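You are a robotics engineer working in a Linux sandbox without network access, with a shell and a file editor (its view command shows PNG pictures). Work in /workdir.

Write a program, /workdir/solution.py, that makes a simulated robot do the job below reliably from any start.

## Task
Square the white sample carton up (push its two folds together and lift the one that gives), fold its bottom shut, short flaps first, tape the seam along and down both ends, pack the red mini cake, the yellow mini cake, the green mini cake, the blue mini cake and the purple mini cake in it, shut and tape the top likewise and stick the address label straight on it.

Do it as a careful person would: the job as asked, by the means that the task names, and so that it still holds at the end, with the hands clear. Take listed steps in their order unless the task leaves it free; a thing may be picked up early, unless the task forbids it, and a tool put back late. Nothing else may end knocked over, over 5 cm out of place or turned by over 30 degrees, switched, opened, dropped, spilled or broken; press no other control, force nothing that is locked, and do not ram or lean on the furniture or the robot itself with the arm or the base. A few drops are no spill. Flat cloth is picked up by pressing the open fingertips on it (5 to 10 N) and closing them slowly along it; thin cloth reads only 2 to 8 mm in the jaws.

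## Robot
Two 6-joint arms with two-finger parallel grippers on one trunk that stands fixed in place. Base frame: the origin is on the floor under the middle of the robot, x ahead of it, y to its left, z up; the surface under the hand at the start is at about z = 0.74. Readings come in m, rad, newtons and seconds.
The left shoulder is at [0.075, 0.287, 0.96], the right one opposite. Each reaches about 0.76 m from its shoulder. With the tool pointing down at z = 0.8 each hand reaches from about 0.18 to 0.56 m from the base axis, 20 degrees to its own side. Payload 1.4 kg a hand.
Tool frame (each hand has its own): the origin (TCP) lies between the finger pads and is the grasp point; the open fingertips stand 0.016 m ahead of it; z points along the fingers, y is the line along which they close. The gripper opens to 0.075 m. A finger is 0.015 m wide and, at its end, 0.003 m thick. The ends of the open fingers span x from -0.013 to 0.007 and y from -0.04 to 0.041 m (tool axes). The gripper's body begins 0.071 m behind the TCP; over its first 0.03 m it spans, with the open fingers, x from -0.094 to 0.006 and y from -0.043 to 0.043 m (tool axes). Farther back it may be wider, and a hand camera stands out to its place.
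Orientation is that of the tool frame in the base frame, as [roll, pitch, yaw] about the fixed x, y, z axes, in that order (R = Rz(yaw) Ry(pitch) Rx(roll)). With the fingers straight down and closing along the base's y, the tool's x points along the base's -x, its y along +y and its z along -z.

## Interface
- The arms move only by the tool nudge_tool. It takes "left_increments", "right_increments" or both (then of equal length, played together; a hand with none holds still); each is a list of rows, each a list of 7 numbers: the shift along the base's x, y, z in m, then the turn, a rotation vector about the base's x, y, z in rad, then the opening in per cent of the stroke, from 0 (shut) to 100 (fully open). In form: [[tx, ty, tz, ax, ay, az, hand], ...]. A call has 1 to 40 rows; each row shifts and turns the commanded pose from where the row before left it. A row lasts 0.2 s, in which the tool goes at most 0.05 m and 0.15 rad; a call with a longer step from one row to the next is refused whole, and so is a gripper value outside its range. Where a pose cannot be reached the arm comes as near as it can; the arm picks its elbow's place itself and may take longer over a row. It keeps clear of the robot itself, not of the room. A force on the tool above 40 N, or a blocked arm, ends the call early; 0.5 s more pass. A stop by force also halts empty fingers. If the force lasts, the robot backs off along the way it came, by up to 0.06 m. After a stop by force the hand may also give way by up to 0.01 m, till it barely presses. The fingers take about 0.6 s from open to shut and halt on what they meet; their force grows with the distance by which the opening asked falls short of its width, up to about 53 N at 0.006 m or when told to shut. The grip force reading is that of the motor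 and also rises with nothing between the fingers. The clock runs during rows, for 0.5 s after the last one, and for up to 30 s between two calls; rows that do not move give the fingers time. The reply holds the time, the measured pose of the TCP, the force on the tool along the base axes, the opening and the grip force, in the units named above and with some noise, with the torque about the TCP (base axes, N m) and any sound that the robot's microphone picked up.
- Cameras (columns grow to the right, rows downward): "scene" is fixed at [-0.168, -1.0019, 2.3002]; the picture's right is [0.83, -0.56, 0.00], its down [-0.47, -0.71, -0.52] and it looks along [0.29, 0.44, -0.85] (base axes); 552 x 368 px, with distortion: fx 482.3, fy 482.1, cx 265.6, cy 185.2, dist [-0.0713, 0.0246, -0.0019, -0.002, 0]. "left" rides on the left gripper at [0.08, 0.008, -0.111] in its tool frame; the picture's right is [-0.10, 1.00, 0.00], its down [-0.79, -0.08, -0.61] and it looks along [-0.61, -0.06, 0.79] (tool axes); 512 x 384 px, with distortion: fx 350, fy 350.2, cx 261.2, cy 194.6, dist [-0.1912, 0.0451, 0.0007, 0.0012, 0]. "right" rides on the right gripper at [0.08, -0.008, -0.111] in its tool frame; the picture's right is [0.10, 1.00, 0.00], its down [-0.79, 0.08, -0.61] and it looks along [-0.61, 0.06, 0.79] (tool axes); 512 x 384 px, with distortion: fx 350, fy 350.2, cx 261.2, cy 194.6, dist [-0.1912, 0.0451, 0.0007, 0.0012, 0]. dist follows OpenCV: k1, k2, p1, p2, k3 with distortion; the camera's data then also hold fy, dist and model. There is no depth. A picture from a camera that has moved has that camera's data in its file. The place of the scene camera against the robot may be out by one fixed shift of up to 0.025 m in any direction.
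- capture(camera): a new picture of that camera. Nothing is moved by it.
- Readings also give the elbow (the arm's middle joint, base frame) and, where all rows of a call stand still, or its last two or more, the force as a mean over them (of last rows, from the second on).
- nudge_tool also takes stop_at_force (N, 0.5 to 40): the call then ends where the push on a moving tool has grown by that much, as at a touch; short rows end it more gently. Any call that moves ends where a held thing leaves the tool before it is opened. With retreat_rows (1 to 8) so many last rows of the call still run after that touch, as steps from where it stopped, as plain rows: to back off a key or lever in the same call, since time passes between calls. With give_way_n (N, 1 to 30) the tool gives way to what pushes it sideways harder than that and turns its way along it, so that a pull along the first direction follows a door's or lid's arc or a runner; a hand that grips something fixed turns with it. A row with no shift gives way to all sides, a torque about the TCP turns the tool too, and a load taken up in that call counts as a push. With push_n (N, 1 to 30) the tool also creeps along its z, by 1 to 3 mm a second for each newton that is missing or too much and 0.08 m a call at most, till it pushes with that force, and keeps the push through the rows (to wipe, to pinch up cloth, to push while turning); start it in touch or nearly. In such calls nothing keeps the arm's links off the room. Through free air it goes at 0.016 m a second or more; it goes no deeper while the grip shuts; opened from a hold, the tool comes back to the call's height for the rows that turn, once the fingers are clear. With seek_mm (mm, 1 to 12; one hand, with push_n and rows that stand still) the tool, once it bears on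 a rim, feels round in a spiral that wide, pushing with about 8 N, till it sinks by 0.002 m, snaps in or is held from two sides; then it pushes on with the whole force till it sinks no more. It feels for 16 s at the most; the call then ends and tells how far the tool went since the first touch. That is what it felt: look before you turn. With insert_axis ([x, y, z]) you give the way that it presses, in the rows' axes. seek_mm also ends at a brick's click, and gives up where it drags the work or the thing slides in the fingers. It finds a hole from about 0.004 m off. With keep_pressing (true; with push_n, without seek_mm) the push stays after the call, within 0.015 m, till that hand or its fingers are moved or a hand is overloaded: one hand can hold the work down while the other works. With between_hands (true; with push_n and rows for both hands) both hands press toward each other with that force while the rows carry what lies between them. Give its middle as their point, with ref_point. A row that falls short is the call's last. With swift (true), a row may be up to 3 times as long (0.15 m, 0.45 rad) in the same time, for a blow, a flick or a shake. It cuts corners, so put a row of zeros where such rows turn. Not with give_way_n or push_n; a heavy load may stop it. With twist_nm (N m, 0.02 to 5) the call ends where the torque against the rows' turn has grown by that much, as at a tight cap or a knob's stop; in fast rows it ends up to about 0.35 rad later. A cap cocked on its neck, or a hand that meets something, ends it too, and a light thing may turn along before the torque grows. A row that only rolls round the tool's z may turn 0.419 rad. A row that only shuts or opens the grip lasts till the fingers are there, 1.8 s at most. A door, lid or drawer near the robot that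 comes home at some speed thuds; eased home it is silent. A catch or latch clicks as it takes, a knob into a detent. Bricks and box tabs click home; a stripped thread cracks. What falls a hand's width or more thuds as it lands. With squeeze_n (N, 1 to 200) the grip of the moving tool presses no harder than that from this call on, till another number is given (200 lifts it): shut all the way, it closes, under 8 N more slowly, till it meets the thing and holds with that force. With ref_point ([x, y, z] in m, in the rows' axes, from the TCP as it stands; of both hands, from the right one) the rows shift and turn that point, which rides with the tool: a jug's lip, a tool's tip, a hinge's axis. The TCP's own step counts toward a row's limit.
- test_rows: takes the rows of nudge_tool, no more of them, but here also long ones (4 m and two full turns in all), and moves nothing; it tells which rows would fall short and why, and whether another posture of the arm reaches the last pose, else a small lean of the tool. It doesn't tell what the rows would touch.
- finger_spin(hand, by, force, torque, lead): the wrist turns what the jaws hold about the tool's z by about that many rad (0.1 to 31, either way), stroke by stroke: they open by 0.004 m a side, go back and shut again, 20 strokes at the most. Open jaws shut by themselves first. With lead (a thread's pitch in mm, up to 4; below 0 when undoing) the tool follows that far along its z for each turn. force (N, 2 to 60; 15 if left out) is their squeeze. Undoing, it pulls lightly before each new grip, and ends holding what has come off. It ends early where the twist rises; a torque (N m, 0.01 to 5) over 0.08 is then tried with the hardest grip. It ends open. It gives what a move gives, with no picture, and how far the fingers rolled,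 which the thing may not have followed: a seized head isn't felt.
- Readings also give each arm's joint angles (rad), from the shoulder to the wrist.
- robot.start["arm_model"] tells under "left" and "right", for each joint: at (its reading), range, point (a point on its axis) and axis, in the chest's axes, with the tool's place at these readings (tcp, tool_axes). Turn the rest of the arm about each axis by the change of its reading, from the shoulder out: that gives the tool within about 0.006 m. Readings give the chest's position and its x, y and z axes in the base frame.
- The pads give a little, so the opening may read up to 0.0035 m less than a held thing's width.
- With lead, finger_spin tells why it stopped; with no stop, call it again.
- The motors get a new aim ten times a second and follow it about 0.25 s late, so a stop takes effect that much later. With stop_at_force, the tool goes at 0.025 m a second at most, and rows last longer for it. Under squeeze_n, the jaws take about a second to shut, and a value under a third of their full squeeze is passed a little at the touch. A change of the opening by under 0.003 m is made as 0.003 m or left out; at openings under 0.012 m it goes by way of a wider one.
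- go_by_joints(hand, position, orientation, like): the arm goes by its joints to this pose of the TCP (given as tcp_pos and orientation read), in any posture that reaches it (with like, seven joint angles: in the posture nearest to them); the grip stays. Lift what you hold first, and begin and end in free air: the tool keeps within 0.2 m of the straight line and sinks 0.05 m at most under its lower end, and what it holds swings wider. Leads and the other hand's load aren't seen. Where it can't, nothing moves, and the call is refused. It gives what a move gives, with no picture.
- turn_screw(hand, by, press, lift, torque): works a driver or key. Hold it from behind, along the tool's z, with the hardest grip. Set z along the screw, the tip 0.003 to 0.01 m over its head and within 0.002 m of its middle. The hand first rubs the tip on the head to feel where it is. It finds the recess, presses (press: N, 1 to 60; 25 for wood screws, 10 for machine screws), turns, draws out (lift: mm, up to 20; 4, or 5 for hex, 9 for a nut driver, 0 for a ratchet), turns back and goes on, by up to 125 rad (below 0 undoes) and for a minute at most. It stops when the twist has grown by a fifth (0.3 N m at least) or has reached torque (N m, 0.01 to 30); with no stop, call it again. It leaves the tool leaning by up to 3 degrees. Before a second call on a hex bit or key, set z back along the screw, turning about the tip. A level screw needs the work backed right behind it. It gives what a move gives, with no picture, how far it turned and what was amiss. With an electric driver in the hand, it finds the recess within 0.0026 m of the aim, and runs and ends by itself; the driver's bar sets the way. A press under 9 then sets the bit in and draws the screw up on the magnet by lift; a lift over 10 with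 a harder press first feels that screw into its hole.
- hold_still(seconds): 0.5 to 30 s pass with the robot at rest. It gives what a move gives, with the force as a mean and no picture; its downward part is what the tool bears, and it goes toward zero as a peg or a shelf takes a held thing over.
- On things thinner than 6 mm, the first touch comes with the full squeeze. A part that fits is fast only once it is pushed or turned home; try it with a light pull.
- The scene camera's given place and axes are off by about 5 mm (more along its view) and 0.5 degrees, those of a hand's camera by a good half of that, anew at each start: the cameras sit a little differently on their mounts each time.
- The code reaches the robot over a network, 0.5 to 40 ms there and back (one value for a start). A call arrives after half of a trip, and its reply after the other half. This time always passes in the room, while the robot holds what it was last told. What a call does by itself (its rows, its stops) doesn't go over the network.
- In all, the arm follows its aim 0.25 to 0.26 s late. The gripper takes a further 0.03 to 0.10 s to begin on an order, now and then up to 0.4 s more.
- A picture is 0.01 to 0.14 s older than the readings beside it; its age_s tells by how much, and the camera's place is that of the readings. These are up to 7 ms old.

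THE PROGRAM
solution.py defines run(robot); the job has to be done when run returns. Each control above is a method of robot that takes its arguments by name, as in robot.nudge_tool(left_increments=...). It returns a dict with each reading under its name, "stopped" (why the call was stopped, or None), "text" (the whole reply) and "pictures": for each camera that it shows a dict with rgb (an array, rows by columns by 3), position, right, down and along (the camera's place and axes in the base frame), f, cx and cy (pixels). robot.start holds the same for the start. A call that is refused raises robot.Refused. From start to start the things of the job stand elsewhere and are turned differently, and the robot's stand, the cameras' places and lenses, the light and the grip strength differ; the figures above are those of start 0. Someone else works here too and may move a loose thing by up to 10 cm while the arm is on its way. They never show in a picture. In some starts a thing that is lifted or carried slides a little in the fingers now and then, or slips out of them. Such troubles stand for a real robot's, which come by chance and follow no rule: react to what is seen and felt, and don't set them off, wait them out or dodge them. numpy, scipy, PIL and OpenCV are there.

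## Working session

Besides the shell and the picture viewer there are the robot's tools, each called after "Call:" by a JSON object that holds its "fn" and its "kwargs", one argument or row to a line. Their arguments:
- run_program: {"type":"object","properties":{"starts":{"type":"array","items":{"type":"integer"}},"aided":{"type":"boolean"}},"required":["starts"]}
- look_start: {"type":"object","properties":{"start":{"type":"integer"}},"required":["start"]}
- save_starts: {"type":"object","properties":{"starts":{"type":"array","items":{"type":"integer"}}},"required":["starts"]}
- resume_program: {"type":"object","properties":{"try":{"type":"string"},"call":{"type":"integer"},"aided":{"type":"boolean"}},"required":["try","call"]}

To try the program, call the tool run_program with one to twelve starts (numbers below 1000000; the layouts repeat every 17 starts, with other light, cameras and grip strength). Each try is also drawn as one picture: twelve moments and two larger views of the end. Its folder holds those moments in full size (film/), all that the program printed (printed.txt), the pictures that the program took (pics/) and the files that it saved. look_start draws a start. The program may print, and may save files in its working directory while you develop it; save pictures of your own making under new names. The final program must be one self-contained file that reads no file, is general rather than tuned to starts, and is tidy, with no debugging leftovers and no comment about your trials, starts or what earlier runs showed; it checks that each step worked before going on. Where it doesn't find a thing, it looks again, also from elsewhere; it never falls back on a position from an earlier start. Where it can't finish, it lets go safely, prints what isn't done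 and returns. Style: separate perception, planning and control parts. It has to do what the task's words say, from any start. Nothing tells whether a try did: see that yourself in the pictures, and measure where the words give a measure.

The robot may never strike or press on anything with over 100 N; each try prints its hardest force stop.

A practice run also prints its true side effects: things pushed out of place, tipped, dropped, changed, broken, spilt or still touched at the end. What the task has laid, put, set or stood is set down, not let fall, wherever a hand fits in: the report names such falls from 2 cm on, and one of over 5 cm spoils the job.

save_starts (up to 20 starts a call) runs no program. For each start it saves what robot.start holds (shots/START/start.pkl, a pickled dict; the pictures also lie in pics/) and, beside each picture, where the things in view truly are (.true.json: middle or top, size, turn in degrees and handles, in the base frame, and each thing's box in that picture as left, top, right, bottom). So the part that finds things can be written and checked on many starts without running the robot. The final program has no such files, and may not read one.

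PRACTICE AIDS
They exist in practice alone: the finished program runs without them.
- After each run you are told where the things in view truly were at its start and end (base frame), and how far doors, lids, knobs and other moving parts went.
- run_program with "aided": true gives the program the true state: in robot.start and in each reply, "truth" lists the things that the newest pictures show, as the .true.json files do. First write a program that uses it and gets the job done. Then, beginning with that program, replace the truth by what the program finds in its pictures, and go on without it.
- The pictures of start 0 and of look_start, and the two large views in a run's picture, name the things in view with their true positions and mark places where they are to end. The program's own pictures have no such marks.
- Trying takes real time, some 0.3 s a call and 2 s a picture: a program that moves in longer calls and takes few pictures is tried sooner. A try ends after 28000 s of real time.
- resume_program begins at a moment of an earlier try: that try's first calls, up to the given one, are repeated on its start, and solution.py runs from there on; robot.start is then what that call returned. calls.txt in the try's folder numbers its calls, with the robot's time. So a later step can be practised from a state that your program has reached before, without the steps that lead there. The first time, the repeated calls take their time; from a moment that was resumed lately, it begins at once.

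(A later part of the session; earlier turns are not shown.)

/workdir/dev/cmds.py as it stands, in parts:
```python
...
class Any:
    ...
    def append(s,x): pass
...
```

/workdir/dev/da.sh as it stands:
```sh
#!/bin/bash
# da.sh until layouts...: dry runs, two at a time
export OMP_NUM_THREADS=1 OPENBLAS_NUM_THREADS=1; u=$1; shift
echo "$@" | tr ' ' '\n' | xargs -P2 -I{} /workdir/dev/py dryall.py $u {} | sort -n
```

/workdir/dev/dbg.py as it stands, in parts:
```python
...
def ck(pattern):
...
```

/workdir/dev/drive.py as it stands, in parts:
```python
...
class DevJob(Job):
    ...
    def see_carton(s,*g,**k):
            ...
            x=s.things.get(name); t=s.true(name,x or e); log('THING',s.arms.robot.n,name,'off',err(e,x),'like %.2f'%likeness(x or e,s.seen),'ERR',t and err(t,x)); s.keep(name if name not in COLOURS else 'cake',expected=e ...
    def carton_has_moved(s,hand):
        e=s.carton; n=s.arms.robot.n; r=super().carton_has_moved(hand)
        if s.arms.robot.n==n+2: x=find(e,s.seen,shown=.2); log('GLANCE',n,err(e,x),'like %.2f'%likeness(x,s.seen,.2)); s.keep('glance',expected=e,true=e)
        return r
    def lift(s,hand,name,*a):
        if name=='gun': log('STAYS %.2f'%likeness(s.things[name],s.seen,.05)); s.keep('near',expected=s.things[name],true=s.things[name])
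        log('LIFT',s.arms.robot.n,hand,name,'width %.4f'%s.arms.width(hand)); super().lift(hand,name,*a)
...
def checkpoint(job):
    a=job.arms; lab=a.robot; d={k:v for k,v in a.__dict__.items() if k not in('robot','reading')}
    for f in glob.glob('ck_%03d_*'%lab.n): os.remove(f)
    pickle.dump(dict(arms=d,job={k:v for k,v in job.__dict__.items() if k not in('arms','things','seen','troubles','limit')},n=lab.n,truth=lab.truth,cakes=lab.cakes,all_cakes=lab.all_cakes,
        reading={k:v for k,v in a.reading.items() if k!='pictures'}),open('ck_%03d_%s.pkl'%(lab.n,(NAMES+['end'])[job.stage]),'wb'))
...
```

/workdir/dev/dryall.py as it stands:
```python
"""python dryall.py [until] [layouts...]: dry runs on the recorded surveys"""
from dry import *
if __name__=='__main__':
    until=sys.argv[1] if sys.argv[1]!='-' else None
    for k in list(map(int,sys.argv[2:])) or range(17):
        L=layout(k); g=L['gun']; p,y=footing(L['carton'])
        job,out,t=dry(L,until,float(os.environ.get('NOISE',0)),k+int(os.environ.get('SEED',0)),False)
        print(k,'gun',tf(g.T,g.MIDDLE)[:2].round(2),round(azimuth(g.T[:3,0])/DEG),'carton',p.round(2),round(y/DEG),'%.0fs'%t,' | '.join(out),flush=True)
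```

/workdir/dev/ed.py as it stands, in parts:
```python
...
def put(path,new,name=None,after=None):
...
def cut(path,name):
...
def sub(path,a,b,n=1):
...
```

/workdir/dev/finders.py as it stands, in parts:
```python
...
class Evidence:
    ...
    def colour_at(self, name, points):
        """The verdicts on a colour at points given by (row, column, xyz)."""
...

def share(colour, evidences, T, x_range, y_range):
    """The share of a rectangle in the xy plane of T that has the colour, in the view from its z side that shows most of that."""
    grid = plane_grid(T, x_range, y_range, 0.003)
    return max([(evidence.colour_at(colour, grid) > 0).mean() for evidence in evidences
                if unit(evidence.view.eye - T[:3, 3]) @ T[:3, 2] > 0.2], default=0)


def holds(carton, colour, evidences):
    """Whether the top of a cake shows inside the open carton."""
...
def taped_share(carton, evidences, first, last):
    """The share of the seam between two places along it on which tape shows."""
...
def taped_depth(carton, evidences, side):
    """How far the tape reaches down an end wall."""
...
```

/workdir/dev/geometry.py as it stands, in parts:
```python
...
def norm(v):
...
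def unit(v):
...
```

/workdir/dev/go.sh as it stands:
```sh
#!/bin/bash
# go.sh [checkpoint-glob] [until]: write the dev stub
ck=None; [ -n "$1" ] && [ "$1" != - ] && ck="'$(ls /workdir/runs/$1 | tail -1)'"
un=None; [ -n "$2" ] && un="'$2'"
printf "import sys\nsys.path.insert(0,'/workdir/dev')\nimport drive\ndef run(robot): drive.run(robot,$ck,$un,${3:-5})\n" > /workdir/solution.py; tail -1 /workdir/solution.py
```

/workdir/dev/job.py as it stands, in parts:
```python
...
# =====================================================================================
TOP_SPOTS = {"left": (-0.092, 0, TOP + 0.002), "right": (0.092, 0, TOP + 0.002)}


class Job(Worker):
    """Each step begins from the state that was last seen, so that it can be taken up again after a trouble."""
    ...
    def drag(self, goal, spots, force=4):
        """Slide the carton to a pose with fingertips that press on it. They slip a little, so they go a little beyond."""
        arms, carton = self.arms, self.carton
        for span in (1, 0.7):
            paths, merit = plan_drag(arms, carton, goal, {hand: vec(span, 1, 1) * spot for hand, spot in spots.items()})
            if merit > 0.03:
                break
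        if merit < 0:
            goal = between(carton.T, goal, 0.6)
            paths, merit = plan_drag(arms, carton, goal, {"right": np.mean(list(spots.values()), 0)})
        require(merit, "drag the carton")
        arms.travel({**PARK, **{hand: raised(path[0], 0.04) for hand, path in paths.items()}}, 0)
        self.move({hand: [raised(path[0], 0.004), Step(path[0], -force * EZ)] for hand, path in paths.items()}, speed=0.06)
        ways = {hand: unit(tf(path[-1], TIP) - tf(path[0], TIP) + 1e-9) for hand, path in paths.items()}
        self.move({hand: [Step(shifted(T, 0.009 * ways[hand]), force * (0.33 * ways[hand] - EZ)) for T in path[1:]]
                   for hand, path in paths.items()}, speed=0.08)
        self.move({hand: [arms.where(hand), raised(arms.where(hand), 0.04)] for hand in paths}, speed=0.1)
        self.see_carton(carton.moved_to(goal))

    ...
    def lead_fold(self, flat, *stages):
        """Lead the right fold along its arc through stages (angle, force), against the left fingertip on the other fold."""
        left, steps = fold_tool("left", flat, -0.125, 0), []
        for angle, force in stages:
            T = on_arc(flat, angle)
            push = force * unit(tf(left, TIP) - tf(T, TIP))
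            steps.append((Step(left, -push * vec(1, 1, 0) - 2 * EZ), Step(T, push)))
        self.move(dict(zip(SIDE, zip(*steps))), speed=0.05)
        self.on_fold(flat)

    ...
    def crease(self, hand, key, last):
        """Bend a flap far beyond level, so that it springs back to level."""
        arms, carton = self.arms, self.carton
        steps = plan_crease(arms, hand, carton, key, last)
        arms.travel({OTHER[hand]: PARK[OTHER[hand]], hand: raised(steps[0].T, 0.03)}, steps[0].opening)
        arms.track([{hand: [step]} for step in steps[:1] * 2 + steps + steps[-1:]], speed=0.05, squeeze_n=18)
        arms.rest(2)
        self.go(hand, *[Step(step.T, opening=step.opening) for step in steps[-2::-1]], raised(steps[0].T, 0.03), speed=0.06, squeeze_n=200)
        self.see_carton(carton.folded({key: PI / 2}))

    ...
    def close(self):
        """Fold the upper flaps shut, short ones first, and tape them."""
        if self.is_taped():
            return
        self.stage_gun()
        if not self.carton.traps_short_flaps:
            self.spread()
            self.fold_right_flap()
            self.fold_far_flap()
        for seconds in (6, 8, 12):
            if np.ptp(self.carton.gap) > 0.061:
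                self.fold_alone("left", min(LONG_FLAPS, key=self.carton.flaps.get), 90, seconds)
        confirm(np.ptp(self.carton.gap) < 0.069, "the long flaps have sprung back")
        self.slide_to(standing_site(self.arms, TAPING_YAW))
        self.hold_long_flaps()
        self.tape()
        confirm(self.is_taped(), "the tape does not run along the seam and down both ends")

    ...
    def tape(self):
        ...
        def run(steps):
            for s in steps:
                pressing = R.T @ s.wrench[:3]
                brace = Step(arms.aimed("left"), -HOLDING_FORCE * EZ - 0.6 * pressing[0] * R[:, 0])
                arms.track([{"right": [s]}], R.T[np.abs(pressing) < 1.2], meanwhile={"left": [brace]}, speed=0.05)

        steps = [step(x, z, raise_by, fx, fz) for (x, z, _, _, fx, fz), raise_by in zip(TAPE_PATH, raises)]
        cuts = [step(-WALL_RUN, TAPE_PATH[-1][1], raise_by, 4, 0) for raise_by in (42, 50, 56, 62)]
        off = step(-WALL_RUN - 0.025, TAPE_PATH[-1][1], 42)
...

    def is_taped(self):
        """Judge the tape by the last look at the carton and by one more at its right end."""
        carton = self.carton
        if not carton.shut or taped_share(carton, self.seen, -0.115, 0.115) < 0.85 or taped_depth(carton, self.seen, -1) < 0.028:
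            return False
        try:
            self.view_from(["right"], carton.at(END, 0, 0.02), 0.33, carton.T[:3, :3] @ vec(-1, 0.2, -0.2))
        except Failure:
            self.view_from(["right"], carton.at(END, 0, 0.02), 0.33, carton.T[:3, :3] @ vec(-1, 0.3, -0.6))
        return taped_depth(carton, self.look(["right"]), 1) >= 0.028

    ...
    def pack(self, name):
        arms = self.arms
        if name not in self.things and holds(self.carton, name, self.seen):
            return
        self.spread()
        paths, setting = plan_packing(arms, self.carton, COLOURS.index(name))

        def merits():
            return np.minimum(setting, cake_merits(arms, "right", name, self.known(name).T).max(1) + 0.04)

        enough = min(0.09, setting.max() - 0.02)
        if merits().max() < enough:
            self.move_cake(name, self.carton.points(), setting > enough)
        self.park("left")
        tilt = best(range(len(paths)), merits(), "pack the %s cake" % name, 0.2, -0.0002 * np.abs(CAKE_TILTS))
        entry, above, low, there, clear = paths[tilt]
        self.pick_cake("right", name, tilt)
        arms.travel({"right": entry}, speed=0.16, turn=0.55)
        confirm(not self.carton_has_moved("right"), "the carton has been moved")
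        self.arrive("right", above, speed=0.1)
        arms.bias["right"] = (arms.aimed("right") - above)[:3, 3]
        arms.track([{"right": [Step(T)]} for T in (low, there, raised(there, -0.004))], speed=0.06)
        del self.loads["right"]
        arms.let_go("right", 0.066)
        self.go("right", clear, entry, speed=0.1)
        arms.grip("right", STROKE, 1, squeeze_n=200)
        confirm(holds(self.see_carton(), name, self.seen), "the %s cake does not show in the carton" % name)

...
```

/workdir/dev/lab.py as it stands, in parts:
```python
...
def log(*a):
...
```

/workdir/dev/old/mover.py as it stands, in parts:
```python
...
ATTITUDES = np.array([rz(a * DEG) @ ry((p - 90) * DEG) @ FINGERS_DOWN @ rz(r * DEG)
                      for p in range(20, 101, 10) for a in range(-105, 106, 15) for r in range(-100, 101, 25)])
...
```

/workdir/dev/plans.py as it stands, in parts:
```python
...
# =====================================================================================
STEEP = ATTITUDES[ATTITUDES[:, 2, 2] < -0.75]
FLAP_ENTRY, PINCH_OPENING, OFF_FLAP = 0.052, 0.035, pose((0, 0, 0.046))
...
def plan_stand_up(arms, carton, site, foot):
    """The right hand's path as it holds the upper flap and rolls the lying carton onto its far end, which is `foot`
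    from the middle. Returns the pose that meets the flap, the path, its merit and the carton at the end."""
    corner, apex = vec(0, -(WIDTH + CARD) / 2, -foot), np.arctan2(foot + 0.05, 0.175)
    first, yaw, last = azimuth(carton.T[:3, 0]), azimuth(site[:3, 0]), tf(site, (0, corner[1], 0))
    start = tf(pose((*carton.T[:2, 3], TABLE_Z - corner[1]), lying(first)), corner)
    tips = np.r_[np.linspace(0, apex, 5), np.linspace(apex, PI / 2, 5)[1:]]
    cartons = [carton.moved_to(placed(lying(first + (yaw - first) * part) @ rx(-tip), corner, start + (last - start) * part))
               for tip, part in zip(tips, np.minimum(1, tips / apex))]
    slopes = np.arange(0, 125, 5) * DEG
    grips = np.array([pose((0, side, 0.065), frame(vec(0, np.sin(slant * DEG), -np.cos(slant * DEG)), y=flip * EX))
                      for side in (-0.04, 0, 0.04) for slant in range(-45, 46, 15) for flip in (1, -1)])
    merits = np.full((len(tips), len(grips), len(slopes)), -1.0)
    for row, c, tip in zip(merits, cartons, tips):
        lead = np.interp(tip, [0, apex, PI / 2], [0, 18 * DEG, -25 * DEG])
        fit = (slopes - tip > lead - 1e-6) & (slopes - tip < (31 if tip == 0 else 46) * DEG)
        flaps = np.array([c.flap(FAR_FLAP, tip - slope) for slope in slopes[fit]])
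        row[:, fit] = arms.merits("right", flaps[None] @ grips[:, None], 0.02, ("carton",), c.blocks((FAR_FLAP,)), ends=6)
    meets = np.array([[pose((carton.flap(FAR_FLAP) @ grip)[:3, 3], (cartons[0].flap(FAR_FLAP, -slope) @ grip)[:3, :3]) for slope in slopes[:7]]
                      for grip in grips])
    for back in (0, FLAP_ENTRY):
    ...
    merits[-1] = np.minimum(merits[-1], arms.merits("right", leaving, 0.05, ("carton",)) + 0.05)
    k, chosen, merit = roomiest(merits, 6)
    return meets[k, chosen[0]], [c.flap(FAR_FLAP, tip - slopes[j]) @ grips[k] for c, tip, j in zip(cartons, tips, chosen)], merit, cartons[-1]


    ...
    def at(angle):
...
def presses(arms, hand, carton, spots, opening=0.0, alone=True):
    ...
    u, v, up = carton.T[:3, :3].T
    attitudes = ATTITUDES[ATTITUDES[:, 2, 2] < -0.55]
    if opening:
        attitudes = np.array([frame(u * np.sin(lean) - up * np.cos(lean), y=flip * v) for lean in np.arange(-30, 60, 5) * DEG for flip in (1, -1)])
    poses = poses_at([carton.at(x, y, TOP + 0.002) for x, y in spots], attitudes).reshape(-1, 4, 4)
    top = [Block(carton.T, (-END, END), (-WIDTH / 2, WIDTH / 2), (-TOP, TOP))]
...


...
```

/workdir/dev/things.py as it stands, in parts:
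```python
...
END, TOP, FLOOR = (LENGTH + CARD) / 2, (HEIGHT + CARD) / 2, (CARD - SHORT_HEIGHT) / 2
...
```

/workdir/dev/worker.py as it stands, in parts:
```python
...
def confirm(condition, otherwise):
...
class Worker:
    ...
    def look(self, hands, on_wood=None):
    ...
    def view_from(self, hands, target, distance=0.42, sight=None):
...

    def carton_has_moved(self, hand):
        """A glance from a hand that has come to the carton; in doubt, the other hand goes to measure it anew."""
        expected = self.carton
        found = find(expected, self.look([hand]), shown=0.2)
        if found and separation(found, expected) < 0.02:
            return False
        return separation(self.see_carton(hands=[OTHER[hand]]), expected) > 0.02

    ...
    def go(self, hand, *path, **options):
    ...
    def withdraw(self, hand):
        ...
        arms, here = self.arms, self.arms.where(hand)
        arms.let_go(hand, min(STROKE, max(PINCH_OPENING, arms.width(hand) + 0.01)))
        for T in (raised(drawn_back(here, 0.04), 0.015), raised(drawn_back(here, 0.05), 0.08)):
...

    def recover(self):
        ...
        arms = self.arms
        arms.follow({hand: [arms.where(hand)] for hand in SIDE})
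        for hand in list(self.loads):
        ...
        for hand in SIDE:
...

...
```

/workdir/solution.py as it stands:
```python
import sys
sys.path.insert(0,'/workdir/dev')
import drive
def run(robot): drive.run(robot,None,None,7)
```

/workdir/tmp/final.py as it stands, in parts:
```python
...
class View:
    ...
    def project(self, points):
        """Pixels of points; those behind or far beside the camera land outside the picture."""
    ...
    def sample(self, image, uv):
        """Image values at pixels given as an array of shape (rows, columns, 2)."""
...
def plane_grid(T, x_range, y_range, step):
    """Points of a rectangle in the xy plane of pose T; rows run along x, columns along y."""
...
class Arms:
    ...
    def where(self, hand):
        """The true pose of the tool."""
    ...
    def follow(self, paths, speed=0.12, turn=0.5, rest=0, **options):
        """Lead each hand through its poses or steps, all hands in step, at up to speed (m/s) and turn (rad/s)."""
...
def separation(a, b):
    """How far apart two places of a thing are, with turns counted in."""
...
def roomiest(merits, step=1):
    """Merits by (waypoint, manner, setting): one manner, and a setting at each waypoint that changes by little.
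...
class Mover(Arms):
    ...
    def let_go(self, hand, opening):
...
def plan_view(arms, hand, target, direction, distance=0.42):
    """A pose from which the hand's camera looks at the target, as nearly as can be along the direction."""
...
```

```bash
cd /workdir/dev; cat > /tmp/e72.py <<'E'
from ed import *
sub('job.py',", speed=0.05, squeeze_n=18)",", speed=0.05)")
sub('job.py',"speed=0.06, squeeze_n=200)","speed=0.06)")
sub('plans.py',"STEEP = ATTITUDES[ATTITUDES[:, 2, 2] < -0.75]","""PADS_DOWN = ATTITUDES[(ATTITUDES[:, 2, 2] < -0.55) & (ATTITUDES[:, 2, 0] < 0.6)]  # at other leans the smooth finger touches first
STEEP = PADS_DOWN[PADS_DOWN[:, 2, 2] < -0.75]""")
sub('plans.py',"    attitudes = ATTITUDES[ATTITUDES[:, 2, 2] < -0.55]\n","    attitudes = PADS_DOWN\n")
sub('plans.py',"np.arange(-30, 60, 5) * DEG for flip","np.arange(-32, 40, 5) * DEG for flip")
put('finders.py','''
def share(colour, evidences, T, x_range, y_range):
    """The share of a rectangle in the xy plane of T that has the colour, in the view from its z side that shows most of that.
    Up to half of the rectangle may be hidden."""
    grid = plane_grid(T, x_range, y_range, 0.003)
    return max([(evidence.colour_at(colour, grid) > 0).mean() / max(evidence.view.sample(evidence.known, evidence.view.project(grid)).mean(), 0.5)
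                for evidence in evidences if unit(evidence.view.eye - T[:3, 3]) @ T[:3, 2] > 0.2], default=0)
''')
put('job.py','''
    def is_taped(self):
        """Judge the tape by the last look at the carton."""
        return self.carton.shut and taped_share(self.carton, self.seen, -0.115, 0.115) > 0.85 and all(map(self.end_is_taped, SIDE))
''')
put('job.py','''
    def end_is_taped(self, hand):
        """Whether the tape runs down the end wall on this hand's side. The hand takes a closer look if the last one does not show that."""
        carton, side = self.carton, -SIDE[hand]
        for sight in ((-side, 0.2, -0.2), (-side, 0.3, -0.6)):
            with contextlib.suppress(Failure):
                if taped_depth(carton, self.seen, side) < TAPED_DEPTH:
                    self.view_from([hand], carton.at(side * END, 0, 0.02), 0.33, carton.T[:3, :3] @ sight)
                    self.look([hand])
        return taped_depth(carton, self.seen, side) >= TAPED_DEPTH
''',after='is_taped')
sub('job.py','''TOP + 0.002)}

''','''TOP + 0.002)}
TAPED_DEPTH = 0.028

''')
sub('job.py','''meanwhile={"left": [brace]}, speed=0.05)
''','''meanwhile={"left": [brace]}, speed=0.05)
                beyond = (tf(arms.where("right"), s.at) - tf(s.T, s.at)) @ unit(s.wrench[:3] + 1e-9)
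                confirm(norm(pressing) < 3 or beyond < 0.022, "the tape gun has lost touch with the carton")
''')
put('worker.py','''
    def carton_has_moved(self, hand):
        """Measure the carton anew when a hand has come to it; the other hand goes for the view."""
        expected = self.carton
        return separation(self.see_carton(hands=[OTHER[hand]]), expected) > 0.02
''')
sub('worker.py',"arms.follow({hand: [arms.where(hand)] for hand in SIDE})","arms.follow({hand: [arms.where(hand)] for hand in self.loads or SIDE})")
sub('plans.py','''    k, chosen, merit = roomiest(merits, 6)
    return meets''','''    merits = np.minimum(merits, 0.3 - 1.5 * np.abs(grips[:, 1, 3, None]) - 0.12 * np.abs(grips[:, 1, 2, None]))
    merits[0] = np.minimum(merits[0], 0.3 - 0.25 * slopes)
    k, chosen, merit = roomiest(merits, 6)
    return meets''')
cut('drive.py','carton_has_moved') if False else None
s=open('drive.py').read()
a=s.index("    def carton_has_moved"); b=s.index("    def lift(")
s=s[:a]+'''    def tape(s):
        a=s.arms; old=a.track; out=[]
        def tr(legs,*x,**k):
            old(legs,*x,**k); st=legs[0]['right'][0]
            if norm(st.wrench[:3])>3: out.append('%d'%(1000*(tf(a.where('right'),st.at)-tf(st.T,st.at))@unit(st.wrench[:3])))
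        a.track=tr
        try: super().tape()
        finally: a.__dict__.pop('track',0); log('BEYOND',*out)
'''+s[b:]
s=s.replace("if k not in('robot','reading')}","if k not in('robot','reading','track')}")
open('drive.py','w').write(s)
E
./py /tmp/e72.py; grep -n "^SIDE" *.py; grep -n "shown" finders.py worker.py | head -20; time ./da.sh - 0 1 2 3 4 5 6 7 8 9 10 11 12 13 14 15 16
```

```text
geometry.py:20:SIDE = {"left": 1, "right": -1}
finders.py:161:        shown = np.flatnonzero(evidence.view.shows(evidence.view.project((moves @ np.r_[thing.middle, 1])[:, :3]), -80))
finders.py:162:        for chosen in np.array_split(shown, len(shown) // 2000 + 1) if len(shown) else ():
finders.py:171:def likeness(thing, evidences, shown=0.6):
finders.py:172:    """The share of a thing's surface that has its colours, of what the pictures show; that counts as no less than `shown` of one view."""
finders.py:176:    return fitting.sum() / max(visible, shown * len(fitting) / len(evidences))
finders.py:179:def find(thing, evidences, reach=0.12, turn=35 * DEG, shown=0.6):
finders.py:185:    return thing if likeness(thing, evidences, shown) > 0.6 else None
finders.py:244:        found = find(thing, views, shown=0.8) if views else None
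0 gun [ 0.4  -0.65] 4 carton [ 0.36 -0.23] -110 977s upend: square the carton 0.04; square the carton 0.04; stand the carton up 0.08 | bottom: slide the carton 0.08; wall view 0.02 | yellow: pack the yellow cake 0.09 | blue: take the blue cake 0.10
1 gun [ 0.61 -0.53] -3 carton [ 0.53 -0.15] -87 1017s bottom: slide the carton 0.08; wall view 0.02 | turn: turn the carton over 0.08; turn the carton over 0.08; lay the carton down 0.08 | yellow: pack the yellow cake 0.09
2 gun [ 0.57 -0.62] 36 carton [ 0.43 -0.16] -62 978s bottom: slide the carton 0.08; wall view 0.02 | yellow: pack the yellow cake 0.09 | blue: take the blue cake 0.10
3 gun [ 0.46 -0.62] 13 carton [ 0.37 -0.21] -87 946s bottom: slide the carton 0.08; take the tape gun 0.04; wall view 0.02 | yellow: pack the yellow cake 0.09 | top: take the tape gun 0.04
4 gun [ 0.47 -0.61] 8 carton [ 0.48 -0.23] -90 1024s bottom: slide the carton 0.08; wall view 0.02 | yellow: pack the yellow cake 0.09
5 gun [ 0.6  -0.64] -17 carton [ 0.55 -0.24] -110 1020s upend: drag the carton 0.07 | bottom: slide the carton 0.08; wall view 0.02 | yellow: pack the yellow cake 0.09
6 gun [ 0.36 -0.56] 5 carton [ 0.38 -0.14] -96 993s bottom: slide the carton 0.08; wall view 0.02 | yellow: pack the yellow cake 0.09 | blue: take the blue cake 0.10
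7 gun [ 0.59 -0.58] 13 carton [ 0.46 -0.19] -88 1036s bottom: move the tape gun 0.09; slide the carton 0.08; take the tape gun 0.09; wall view 0.02 | yellow: pack the yellow cake 0.09 | top: take the tape gun 0.09
8 gun [ 0.37 -0.71] -4 carton [ 0.4  -0.33] -112 1019s bottom: slide the carton 0.08; wall view 0.02 | yellow: pack the yellow cake 0.09
9 gun [ 0.49 -0.68] 4 carton [ 0.41 -0.23] -82 950s bottom: slide the carton 0.08; wall view 0.02 | yellow: pack the yellow cake 0.09 | blue: pack the blue cake 0.09
10 gun [ 0.47 -0.68] 41 carton [ 0.43 -0.29] -46 976s bottom: slide the carton 0.08; wall view 0.02 | yellow: pack the yellow cake 0.09 | blue: take the blue cake 0.10
11 gun [ 0.51 -0.68] 17 carton [ 0.56 -0.27] -116 1002s bottom: take the tape gun 0.06; slide the carton 0.08; wall view 0.02 | yellow: pack the yellow cake 0.09 | green: pack the green cake 0.10 | home: move the tape gun 0.09
12 gun [ 0.44 -0.74] 6 carton [ 0.45 -0.32] -94 1013s bottom: slide the carton 0.08; wall view 0.02 | yellow: pack the yellow cake 0.09 | green: pack the green cake 0.10
13 gun [ 0.56 -0.57] 4 carton [ 0.47 -0.19] -48 982s bottom: move the tape gun 0.09; slide the carton 0.08; take the tape gun 0.09; wall view 0.02 | yellow: pack the yellow cake 0.09 | top: take the tape gun 0.09
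14 gun [ 0.61 -0.47] 11 carton [ 0.5  -0.12] -71 1012s bottom: slide the carton 0.08; wall view 0.02 | turn: turn the carton over 0.08; turn the carton over 0.08; lay the carton down 0.08 | yellow: pack the yellow cake 0.09 | green: pack the green cake 0.10
15 gun [ 0.51 -0.54] 1 carton [ 0.31 -0.2 ] -96 969s bottom: slide the carton 0.08; wall view 0.02 | yellow: pack the yellow cake 0.09
16 gun [ 0.52 -0.68] -1 carton [ 0.49 -0.29] -87 1010s bottom: slide the carton 0.08; wall view 0.02 | yellow: pack the yellow cake 0.09
real	5m22.073s
user	10m8.974s
sys	0m5.196s
```

```bash
cd /workdir/dev; cat > /tmp/e72b.py <<'E'
from ed import *
sub('worker.py','''        arms.let_go(hand, min(STROKE, max(PINCH''','''        arms.go(hand, here)
        arms.let_go(hand, min(STROKE, max(PINCH''')
E
./py /tmp/e72b.py; cat > /tmp/t72.py <<'E'
from pv import *
from dbg import *
import glob
s=sample('071_start124/see_444_carton*'); c=s['things']['carton']
print([taped_depth(c,s['ev'],k) for k in (-1,1)], taped_share(c,s['ev'],-.115,.115))
job=ck('071_start120/ck_283*'); a=job.arms; c=job.carton
for hand in SIDE:
    side=-SIDE[hand]
    for sight in ((-side,.2,-.2),(-side,.3,-.6)):
        try:
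            T=plan_view(a,hand,c.at(side*END,0,.02),c.T[:3,:3]@sight,.33); eye=tf(T,(.08,0,-.111)); print(hand,sight,tf(inv(c.T),eye))
        except Failure as e: print(hand,sight,e)
E
export OMP_NUM_THREADS=1 OPENBLAS_NUM_THREADS=1; ./py /tmp/t72.py; grep -n "wall view" -B6 -A3 dry*.py | head -40
```

```text
[(0.04799999999999999), (0.015)] 1.0073847662008018
left (1, 0.2, -0.2) [-0.429 -0.07   0.122]
left (1, 0.3, -0.6) [-0.391 -0.048  0.207]
right (-1, 0.2, -0.2) [ 0.232 -0.23   0.074]
right (-1, 0.3, -0.6) [ 0.223 -0.236  0.228]
dry.py-28-    def jitter(s,c):
dry.py-29-        return c.moved_to(turned(shifted(c.T,np.r_[s.rnd.normal(0,s.noise*.01,2),0]),rz(s.rnd.normal(0,s.noise*3*DEG)),c.T[:3,3]))
dry.py-30-    def look(s,hands,on_wood=None): s.arms.rest(); s.pics+=len(hands); return []
dry.py-31-    def is_taped(s):
dry.py-32-        if s.carton.shut:
dry.py-33-            s.view_from(["right"], s.carton.at(END, 0, 0.02), 0.33, s.carton.T[:3, :3] @ vec(-0.75, 0.3, -0.6))
dry.py:34:            J.require(unit(tf(s.arms.aimed('right'),(.08,0,-.111))-s.carton.at(END,0,TOP))@s.carton.T[:3,0]-.3,'wall view')
dry.py-35-        return False
dry.py-36-    def is_labelled(s): return False
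dry.py-37-def dry(what,until=None,noise=0.,seed=0,verbose=True):
```

```bash
cd /workdir/dev; ./da.sh - 3; ./go.sh - "" 6
```

```text
3 gun [ 0.46 -0.62] 13 carton [ 0.37 -0.21] -87 946s bottom: slide the carton 0.08; take the tape gun 0.04; wall view 0.02 | yellow: pack the yellow cake 0.09 | top: take the tape gun 0.04
def run(robot): drive.run(robot,None,None,6)
```

Call:
{"fn": "run_program", "kwargs": {
  "starts": [136,146],
  "aided": true
}}

```text
start 136: the program ran to its end; ended at 1420 s after 793 calls; force stops 0; side effects: none; picture: runs/072_start136/film.png
truly, at the start (base frame, m): white sample carton middle [0.352, -0.234, 0.742], turned -110.0 degrees; mini cake middle [0.302, 0.277, 0.76], turned -38.0 degrees; white sample carton inside top [0.311, -0.218, 0.828], turned -110.0 degrees; mini cake middle [0.262, 0.041, 0.76], turned -45.0 degrees; mini cake middle [0.376, -0.052, 0.76], turned 84.0 degrees; mini cake middle [0.437, 0.163, 0.76], turned -39.0 degrees; mini cake middle [0.333, 0.132, 0.76], turned -127.0 degrees; address label middle [0.555, -0.042, 0.815], turned -113.0 degrees; white sample carton left bottom flap middle [0.28, -0.17, 0.749], turned to 0.0 degrees (shut 90.0, open 0.0); white sample carton front bottom flap middle [0.264, -0.201, 0.742], turned to 0.0 degrees (shut 90.0, open 0.0); white sample carton left wall middle [0.365, -0.201, 0.749], turned to 2.0 degrees (shut 90.0, open 0.0); white sample carton left top flap middle [0.449, -0.232, 0.749], turned to 0.0 degrees (shut 90.0, open 0.0); white sample carton front top flap middle [0.44, -0.267, 0.742], turned to 0.0 degrees (shut 90.0, open 0.0); white sample carton back bottom flap middle [0.205, -0.36, 0.752], turned to 0.0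 degrees (shut 90.0, open 0.0); white sample carton back wall middle [0.293, -0.393, 0.752], turned to 178.0 degrees (shut 90.0, open 0.0); label feeder middle [0.579, -0.052, 0.777], turned -113.0 degrees
truly, at the end (base frame, m): white sample carton middle [0.51, -0.177, 0.792], turned -54.0 degrees; address label middle [0.424, -0.211, 0.845], turned -144.0 degrees; white sample carton back top flap middle [0.404, -0.253, 0.843], turned to 90.2 degrees (shut 90.0, open 0.0); white sample carton back wall middle [0.369, -0.278, 0.792], turned to 90.0 degrees (shut 90.0, open 0.0); white sample carton right top flap middle [0.485, -0.291, 0.839], turned to 90.0 degrees (shut 90.0, open 0.0); red tape gun middle [0.398, -0.653, 0.769], turned 3.0 degrees; white sample carton left top flap middle [0.394, -0.163, 0.839], turned to 90.0 degrees (shut 90.0, open 0.0); white sample carton right wall middle [0.51, -0.326, 0.792], turned to 90.0 degrees (shut 90.0, open 0.0); white sample carton front top flap middle [0.475, -0.202, 0.843], turned to 90.2 degrees (shut 90.0, open 0.0)
truly, parts that move: white sample carton left bottom flap turns from 90 (shut) to 0 (open) degrees: 0 at the start, 0 to 100.1 on the way, 89.7 at the end; white sample carton front bottom flap turns from 90 (shut) to 0 (open) degrees: 0 at the start, -52.9 to 90.3 on the way, 90 at the end; white sample carton left wall turns from 90 (shut) to 0 (open) degrees: 2 at the start, 2 to 135 on the way, 90 at the end; white sample carton left top flap turns from 90 (shut) to 0 (open) degrees: 0 at the start, 0 to 99.8 on the way, 90 at the end; white sample carton front top flap turns from 90 (shut) to 0 (open) degrees: 0 at the start, -52.7 to 90.3 on the way, 90.2 at the end; white sample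 carton back bottom flap turns from 90 (shut) to 0 (open) degrees: 0 at the start, -42.5 to 90.3 on the way, 90 at the end; white sample carton back wall turns from 90 (shut) to 0 (open) degrees: 178 at the start, 45 to 178 on the way, 90 at the end; white sample carton right wall turns from 90 (shut) to 0 (open) degrees: 2 at the start, 2 to 135 on the way, 90 at the end
Trouble: an arm was stopped: stopped in row 2 (right hand): the held thing left the tool; the commanded pose is now the measured one.
Trouble: the yellow cake does not show in the carton.
Trouble: the yellow cake is not to be found.
reached end

start 146: the program ran to its end; ended at 1123 s after 643 calls; force stops 0; side effects: none; picture: runs/072_start146/film.png
truly, at the start (base frame, m): white sample carton middle [0.434, -0.293, 0.742], turned -46.0 degrees; mini cake middle [0.266, 0.2, 0.76], turned 76.0 degrees; white sample carton inside top [0.402, -0.324, 0.828], turned -46.0 degrees; mini cake middle [0.264, 0.007, 0.76], turned 45.0 degrees; mini cake middle [0.364, -0.081, 0.76], turned -24.0 degrees; mini cake middle [0.468, 0.163, 0.76], turned 174.0 degrees; mini cake middle [0.428, 0.062, 0.76], turned -34.0 degrees; address label middle [0.558, 0.041, 0.815], turned -101.0 degrees; white sample carton left wall middle [0.409, -0.268, 0.749], turned to 2.0 degrees (shut 90.0, open 0.0); white sample carton left bottom flap middle [0.345, -0.331, 0.749], turned to 0.0 degrees (shut 90.0, open 0.0); white sample carton left top flap middle [0.474, -0.206, 0.749], turned to 0.0 degrees (shut 90.0, open 0.0); white sample carton front bottom flap middle [0.366, -0.359, 0.742], turned to 0.0 degrees (shut 90.0, open 0.0); white sample carton front top flap middle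 [0.501, -0.228, 0.742], turned to 0.0 degrees (shut 90.0, open 0.0); label feeder middle [0.584, 0.036, 0.777], turned -101.0 degrees; white sample carton back wall middle [0.552, -0.415, 0.752], turned to 178.0 degrees (shut 90.0, open 0.0); white sample carton back bottom flap middle [0.485, -0.481, 0.752], turned to 0.0 degrees (shut 90.0, open 0.0)
truly, at the end (base frame, m): white sample carton middle [0.516, -0.172, 0.792], turned -59.0 degrees; mini cake middle [0.433, -0.121, 0.767], turned 35.0 degrees; white sample carton inside top [0.442, -0.216, 0.748], turned -59.0 degrees; mini cake middle [0.354, -0.163, 0.767], turned 56.0 degrees; mini cake middle [0.3, 0.122, 0.76], turned 175.0 degrees; mini cake middle [0.468, 0.163, 0.76], turned 174.0 degrees; mini cake middle [0.437, 0.078, 0.76], turned -51.0 degrees; address label middle [0.558, 0.041, 0.815], turned -101.0 degrees; white sample carton left top flap middle [0.379, -0.112, 0.882], turned to -1.4 degrees (shut 90.0, open 0.0); white sample carton back top flap middle [0.352, -0.274, 0.881], turned to -27.2 degrees (shut 90.0, open 0.0); white sample carton left wall middle [0.379, -0.113, 0.792], turned to 89.0 degrees (shut 90.0, open 0.0); white sample carton front top flap middle [0.531, -0.163, 0.883], turned to -23.7 degrees (shut 90.0, open 0.0); white sample carton right top flap middle [0.505, -0.322, 0.882], turned to 0.0 degrees (shut 90.0, open 0.0); white sample carton back wall middle [0.369, -0.263, 0.792], turned to 91.0 degrees (shut 90.0, open 0.0); white sample carton left bottom flap middle [0.402, -0.15, 0.746], turned to 89.8 degrees (shut 90.0, open 0.0); white sample carton right wall middle [0.505, -0.322, 0.792], turned to 89.0 degrees (shut 90.0, open 0.0)
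truly, parts that move: white sample carton left wall turns from 90 (shut) to 0 (open) degrees: 2 at the start, 2 to 135 on the way, 89 at the end; white sample carton left bottom flap turns from 90 (shut) to 0 (open) degrees: 0 at the start, 0 to 100.2 on the way, 89.8 at the end; white sample carton left top flap turns from 90 (shut) to 0 (open) degrees: 0 at the start, -1.4 to 3.7 on the way, -1.4 at the end; white sample carton front bottom flap turns from 90 (shut) to 0 (open) degrees: 0 at the start, -53.9 to 90.3 on the way, 90.1 at the end; white sample carton front top flap turns from 90 (shut) to 0 (open) degrees: 0 at the start, -43.9 to 24 on the way, -23.7 at the end; white sample carton back wall turns from 90 (shut) to 0 (open) degrees: 178 at the start, 45 to 178 on the way, 91 at the end; white sample carton back bottom flap turns from 90 (shut) to 0 (open) degrees: 0 at the start, -42.9 to 90.3 on the way, 90.1 at the end; white sample carton back top flap turns from 90 (shut) to 0 (open) degrees: 0 at the start, -53.2 to 4 on the way, -27.2 at the end
Trouble: the carton has been moved.
Trouble: the yellow cake is gone from its place.
Trouble: the yellow cake is gone from its place.
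Trouble: the yellow cake is not to be found.
Trouble: the yellow cake is gone from its place.
Trouble: the yellow cake is not to be found.
reached yellow
```

```bash
cd /workdir/dev; ./sl.sh 72 136 | grep -v "^LIFT\|^THING\|^STAYS\| pack \|carton_has_moved"; echo; ./sl.sh 72 146 0 420 | grep -v "^LIFT\|^THING\|^STAYS\| pack \|carton_has_moved"; ./sl.sh 72 146 420
```

```text
MISFIT .34
FOUND gun [0.4 -.65] [6 6 0.9] carton [.33 -.31] [5 2 0.9] feeder [.57 -.05] [1 3 0.1] red [0.3 .28] [2 -1 0.0] yellow [.26 .04] [3 1 0.0] green [.38 -.05] [2 3 0.0] blue [.44 .16] [-1 1 0.0] purple [.33 .13] [1 1 0.0]
DONE 51 survey t=41 real=101 cpu=35
74 drag [.358 -.284 .745] -94.6 s88.0 0 0 0 0 off -12 -7 -4.6
84 drag [.366 -.277 .745] -90.0 s88.0 0 0 0 0 off -4 0 0.0
89 make_room [.369 -.276 .745] -89.6 s88.0 0 0 0 0 off 3 1 0.4 ERR 5 3 1.1 sh0.0 fl 0 0 0 0
113 lean_over [.357 -.212 .828] -96.9 s-1.3 0 0 2 0 off -12 -23 -7.3
TEXT 118 right hand : row 1 (row 1: the arm would meet the robot's body; short by .007 m and .035 rad)
127 stand_up [.419 -.22 .877] -74.6 s0.0 0 2 -2 12 off -11 0 -4.6
DONE 127 upend t=215 real=410 cpu=58
139 spread [.439 -.218 .877] -59.8 s0.0 0 2 -29 -19 off -1 2 -0.8
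158 fold_alone [.437 -.213 .877] -59.0 s2.7 2 58 -29 -21 off -2 5 0.8
TEXT 167 stopped in row 2 (right hand): the held thing left the tool; the commanded pose is now the measured one
TROUBLE 167 : stopped in row 2 (right hand): the held thing left the tool; the commanded pose is now the measured one < close:284 fold_right_flap:235 crease:224 track:211
RECOVER 168
183 recover [.43 -.213 .877] -60.9 s1.3 2 80 -29 -21 off -7 0 -1.9
200 crease [.432 -.216 .877] -62.1 s1.3 0 102 -29 -21 off 2 -3 -1.1
230 fold_far_flap [.423 -.219 .877] -60.5 s1.3 87 94 -29 52 off -9 -3 1.5 like .87
248 fold_alone [.431 -.215 .877] -62.4 s0.0 89 94 52 48 off 8 4 -1.9
259 slide_to [.439 -.219 .877] -54.5 s-1.3 100 102 52 50 off -1 1 -1.5 like .89 ERR -1 3 -0.3 sh-1.2 fl 13 11 0 2
268 hold_long_flaps [.438 -.217 .877] -52.6 s-1.3 90 90 90 90 off -1 2 1.9 ERR -1 5 1.5 sh-1.3 fl 0 -1 -0 -0
283rip 284rip 289rip 290rip 291rip 295rip 296rip, rip 297rip 303rip 304rip 306rip 308snap 
323 tape [.438 -.219 .877] -54.5 s-1.3 90 90 90 90 off -0 -2 -1.9 like .77
BEYOND 1 2 2 4 4 5 7 8 7 6 6 6 6 6 6 6
TAPE 1.00 .048 .048 True
DONE 326 bottom t=582 real=1117 cpu=93
334 drag [.325 -.284 .877] -87.5 s-1.3 90 90 90 90 off -5 -14 6.5 like .74
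352 lay_down [.428 -.278 .829] -86.7 s0.0 6 0 4 4 off -72 -2 0.8
365 stand_up [.406 -.23 .792] -70.0 s0.0 6 0 0 4 off -24 -10 -0.0
377 spread [.439 -.22 .792] -59.4 s-1.3 4 4 -25 -23 off -1 -0 -0.4
DONE 377 turn t=699 real=1314 cpu=115
DONE 405 red t=748 real=1395 cpu=124
TROUBLE 431 the yellow cake does not show in the carton < pack:375 confirm:21
RECOVER 432
447 recover [.431 -.216 .792] -59.4 s0.0 2 2 -29 -27 off -4 0 -0.4
TROUBLE 479 the yellow cake is not to be found < pack:360 merits:357 known:90 look_for:87
RECOVER 480
494 recover [.432 -.215 .792] -59.8 s-1.3 4 2 -29 -23 off 1 1 -0.4
DONE 494 yellow t=890 real=1591 cpu=142
DONE 520 green t=936 real=1666 cpu=149
DONE 563 blue t=1004 real=1781 cpu=157
DONE 588 purple t=1047 real=1851 cpu=166
606 fold_alone [.423 -.213 .792] -59.4 s0.0 4 58 -29 -25 off 2 -1 0.8 like .85
623 crease [.424 -.217 .792] -59.4 s0.0 4 90 -29 -27 off 1 -4 0.0 like .85
654 fold_far_flap [.424 -.219 .792] -58.2 s1.3 89 90 -29 52 off -0 -2 1.1 like .83
673 fold_alone [.423 -.219 .792] -62.1 s0.0 89 90 52 48 off -1 0 -3.8 like .87
684 slide_to [.438 -.222 .792] -52.6 s0.0 89 90 46 50 off -2 -2 0.4 like .85
694 hold_long_flaps [.436 -.217 .792] -53.4 s0.0 90 90 90 90 off -2 5 -0.8 ERR -0 6 -0.3 sh0.0 fl 0 1 -0 -0
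709rip 710rip 715rip 716rip 717rip, rip 721rip 722rip, rip 723rip 729rip 730rip 732rip 734snap 
749 tape [.438 -.221 .792] -53.0 s0.0 90 90 90 90 off 2 -4 0.4 like .74
BEYOND 0 0 0 4 2 4 5 7 6 5 6 6 6 6 6 5
TAPE 1.00 .048 .048 True
DONE 752 top t=1344 real=2584 cpu=188
756 stick_label [.439 -.222 .792] -53.0 s0.0 90 90 90 90 off 1 -1 -0.0 like .75
792 stick_label [.443 -.225 .792] -54.5 s0.0 90 90 90 90 off 1 -1 -0.4 like .85
DONE 792 label t=1417 real=2784 cpu=190

MISFIT .30
FOUND gun [.47 -.68] [-6 1 -0.1] carton [.49 -.36] [-2 -0 -0.2] feeder [.58 .03] [-2 -4 -0.5] red [.27 0.2 ] [2 -3 0.0] yellow [.26 .01] [-0 -1 0.0] green [.36 -.08] [-1 -2 0.0] blue [.47 .16] [-2 -5 0.0] purple [.43 .06
DONE 51 survey t=41 real=98 cpu=36
75 drag [.401 -.334 .747] -86.2 s86.7 0 0 0 0 off 26 1 13.8
83 drag [.391 -.342 .747] -100.0 s86.7 0 0 0 0 off 16 -7 0.0
104 make_room [.39 -.343 .747] -100.0 s86.7 0 0 0 0 off -1 -1 0.0
125 lean_over [.402 -.255 .828] -100.8 s-1.3 2 0 0 0 off -3 3 -0.8
137 stand_up [.408 -.222 .877] -69.6 s1.3 2 2 0 8 off -32 -2 0.4
DONE 137 upend t=227 real=434 cpu=61
149 spread [.442 -.218 .877] -59.0 s1.3 2 0 -29 -21 off 2 2 -0.0 ERR -6 -1 -0.5 sh0.7 fl 2 0 -0 1
166 fold_alone [.436 -.21 .877] -57.9 s2.7 2 56 -29 -21 off -6 8 1.1 ERR -5 -1 0.2 sh0.3 fl 2 1 -0 1
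183 crease [.438 -.212 .877] -59.0 s2.7 0 102 -29 -21 off 2 -2 -1.1
213 fold_far_flap [.43 -.216 .877] -56.7 s2.7 87 90 -29 50 off -8 -4 2.3 like .87 ERR -5 -1 -0.4 sh0.4 fl 1 1 -0 -1
231 fold_alone [.434 -.213 .877] -58.6 s0.0 89 90 52 46 off 4 3 -1.9 ERR -6 -2 -0.6 sh-0.6 fl 1 2 0 -1
243 slide_to [.437 -.221 .877] -54.1 s0.0 89 100 52 46 off -3 -1 -1.1 like .89 ERR -5 -3 -0.5 sh-0.5 fl 1 13 0 0
253 hold_long_flaps [.435 -.218 .877] -54.5 s0.0 90 90 90 90 off -2 3 -0.4 ERR -7 0 -0.6 sh0.3 fl 0 0 0 -0
268rip 269rip 270rip 274rip 275rip 276rip 280rip 281rip 282rip 283rip 288rip 289rip 291rip 293snap 
308 tape [.436 -.22 .877] -53.4 s0.0 90 90 90 90 off 1 -2 1.1 like .77 ERR -6 -2 0.6 sh0.2 fl 0 0 -0 -0
BEYOND 1 2 4 4 4 5 6 6 6 5 6 5 5 6 5 6
TAPE 1.00 .048 .048 True
DONE 311 bottom t=560 real=1134 cpu=92
319 drag [.374 -.279 .877] -68.5 s0.0 90 90 90 90 off -6 -9 1.5 like .78 ERR -5 -2 0.0 sh-0.2 fl 0 0 -0 -0
332 lay_down [.516 -.226 .828] -66.6 s-1.3 -4 0 6 0 off -21 -11 1.9
344 stand_up [.418 -.236 .792] -71.5 s-2.7 -4 4 6 8 off -22 -16 -1.5 ERR -6 -8 -1.5 sh-2.9 fl -4 4 5 0
356 spread [.44 -.217 .792] -59.4 s0.0 0 4 -27 -21 off 0 3 -0.4 ERR -5 -3 -0.0 sh0.2 fl 0 4 2 1
DONE 356 turn t=655 real=1307 cpu=111
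DONE 384 red t=704 real=1380 cpu=120
TROUBLE 399 the carton has been moved < pack:367 confirm:21
RECOVER 400
TEXT 402 right hand : row 9 (row 9: the arm would meet the other arm; short by .012 m and .017 rad)
TEXT 405 left hand : row 1 (row 1: the arm would meet the other arm; short by .018 m and 0.0 rad)
TEXT 406 left hand : row 1 (row 1: the arm would meet the other arm; short by .021 m and 0.0 rad)
426 recover [.33 -.029 .792] -72.8 s-1.3 -2 2 -29 -17 off -121 186 -21.0
438 spread [.438 -.22 .792] -59.8 s-1.3 -2 4 -27 -21 off -2 -0 -0.8
THING 442 yellow off NONE like .00 ERR NONE
TROUBLE 442 the yellow cake is gone from its place < pack:365 pick_cake:210 still_there:70 still_there:96 confirm:21
RECOVER 443
457 recover [.438 -.22 .792] -59.0 s0.0 -2 2 -27 -21 off 0 0 0.8
THING 488 yellow off NONE like .03 ERR NONE
TROUBLE 488 the yellow cake is gone from its place < pack:361 move_cake:222 pick_cake:210 still_there:70 still_there:96 confirm:21
RECOVER 489
504 recover [.439 -.22 .792] -59.4 s-1.3 -2 2 -27 -21 off 1 0 -0.4
TROUBLE 536 the yellow cake is not to be found < pack:360 merits:357 known:90 look_for:87
RECOVER 537
550 recover [.439 -.22 .792] -59.4 s-1.3 -2 2 -27 -21 off 0 0 0.0
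THING 581 yellow off NONE like .03 ERR NONE
TROUBLE 581 the yellow cake is gone from its place < pack:361 move_cake:222 pick_cake:210 still_there:70 still_there:96 confirm:21
RECOVER 582
597 recover [.439 -.22 .792] -59.4 s-1.3 -2 2 -27 -21 off 0 0 0.0
TROUBLE 629 the yellow cake is not to be found < pack:360 merits:357 known:90 look_for:87
RECOVER 630
643 recover [.439 -.22 .792] -59.4 s-1.3 -2 2 -27 -21 off 0 0 0.0
```

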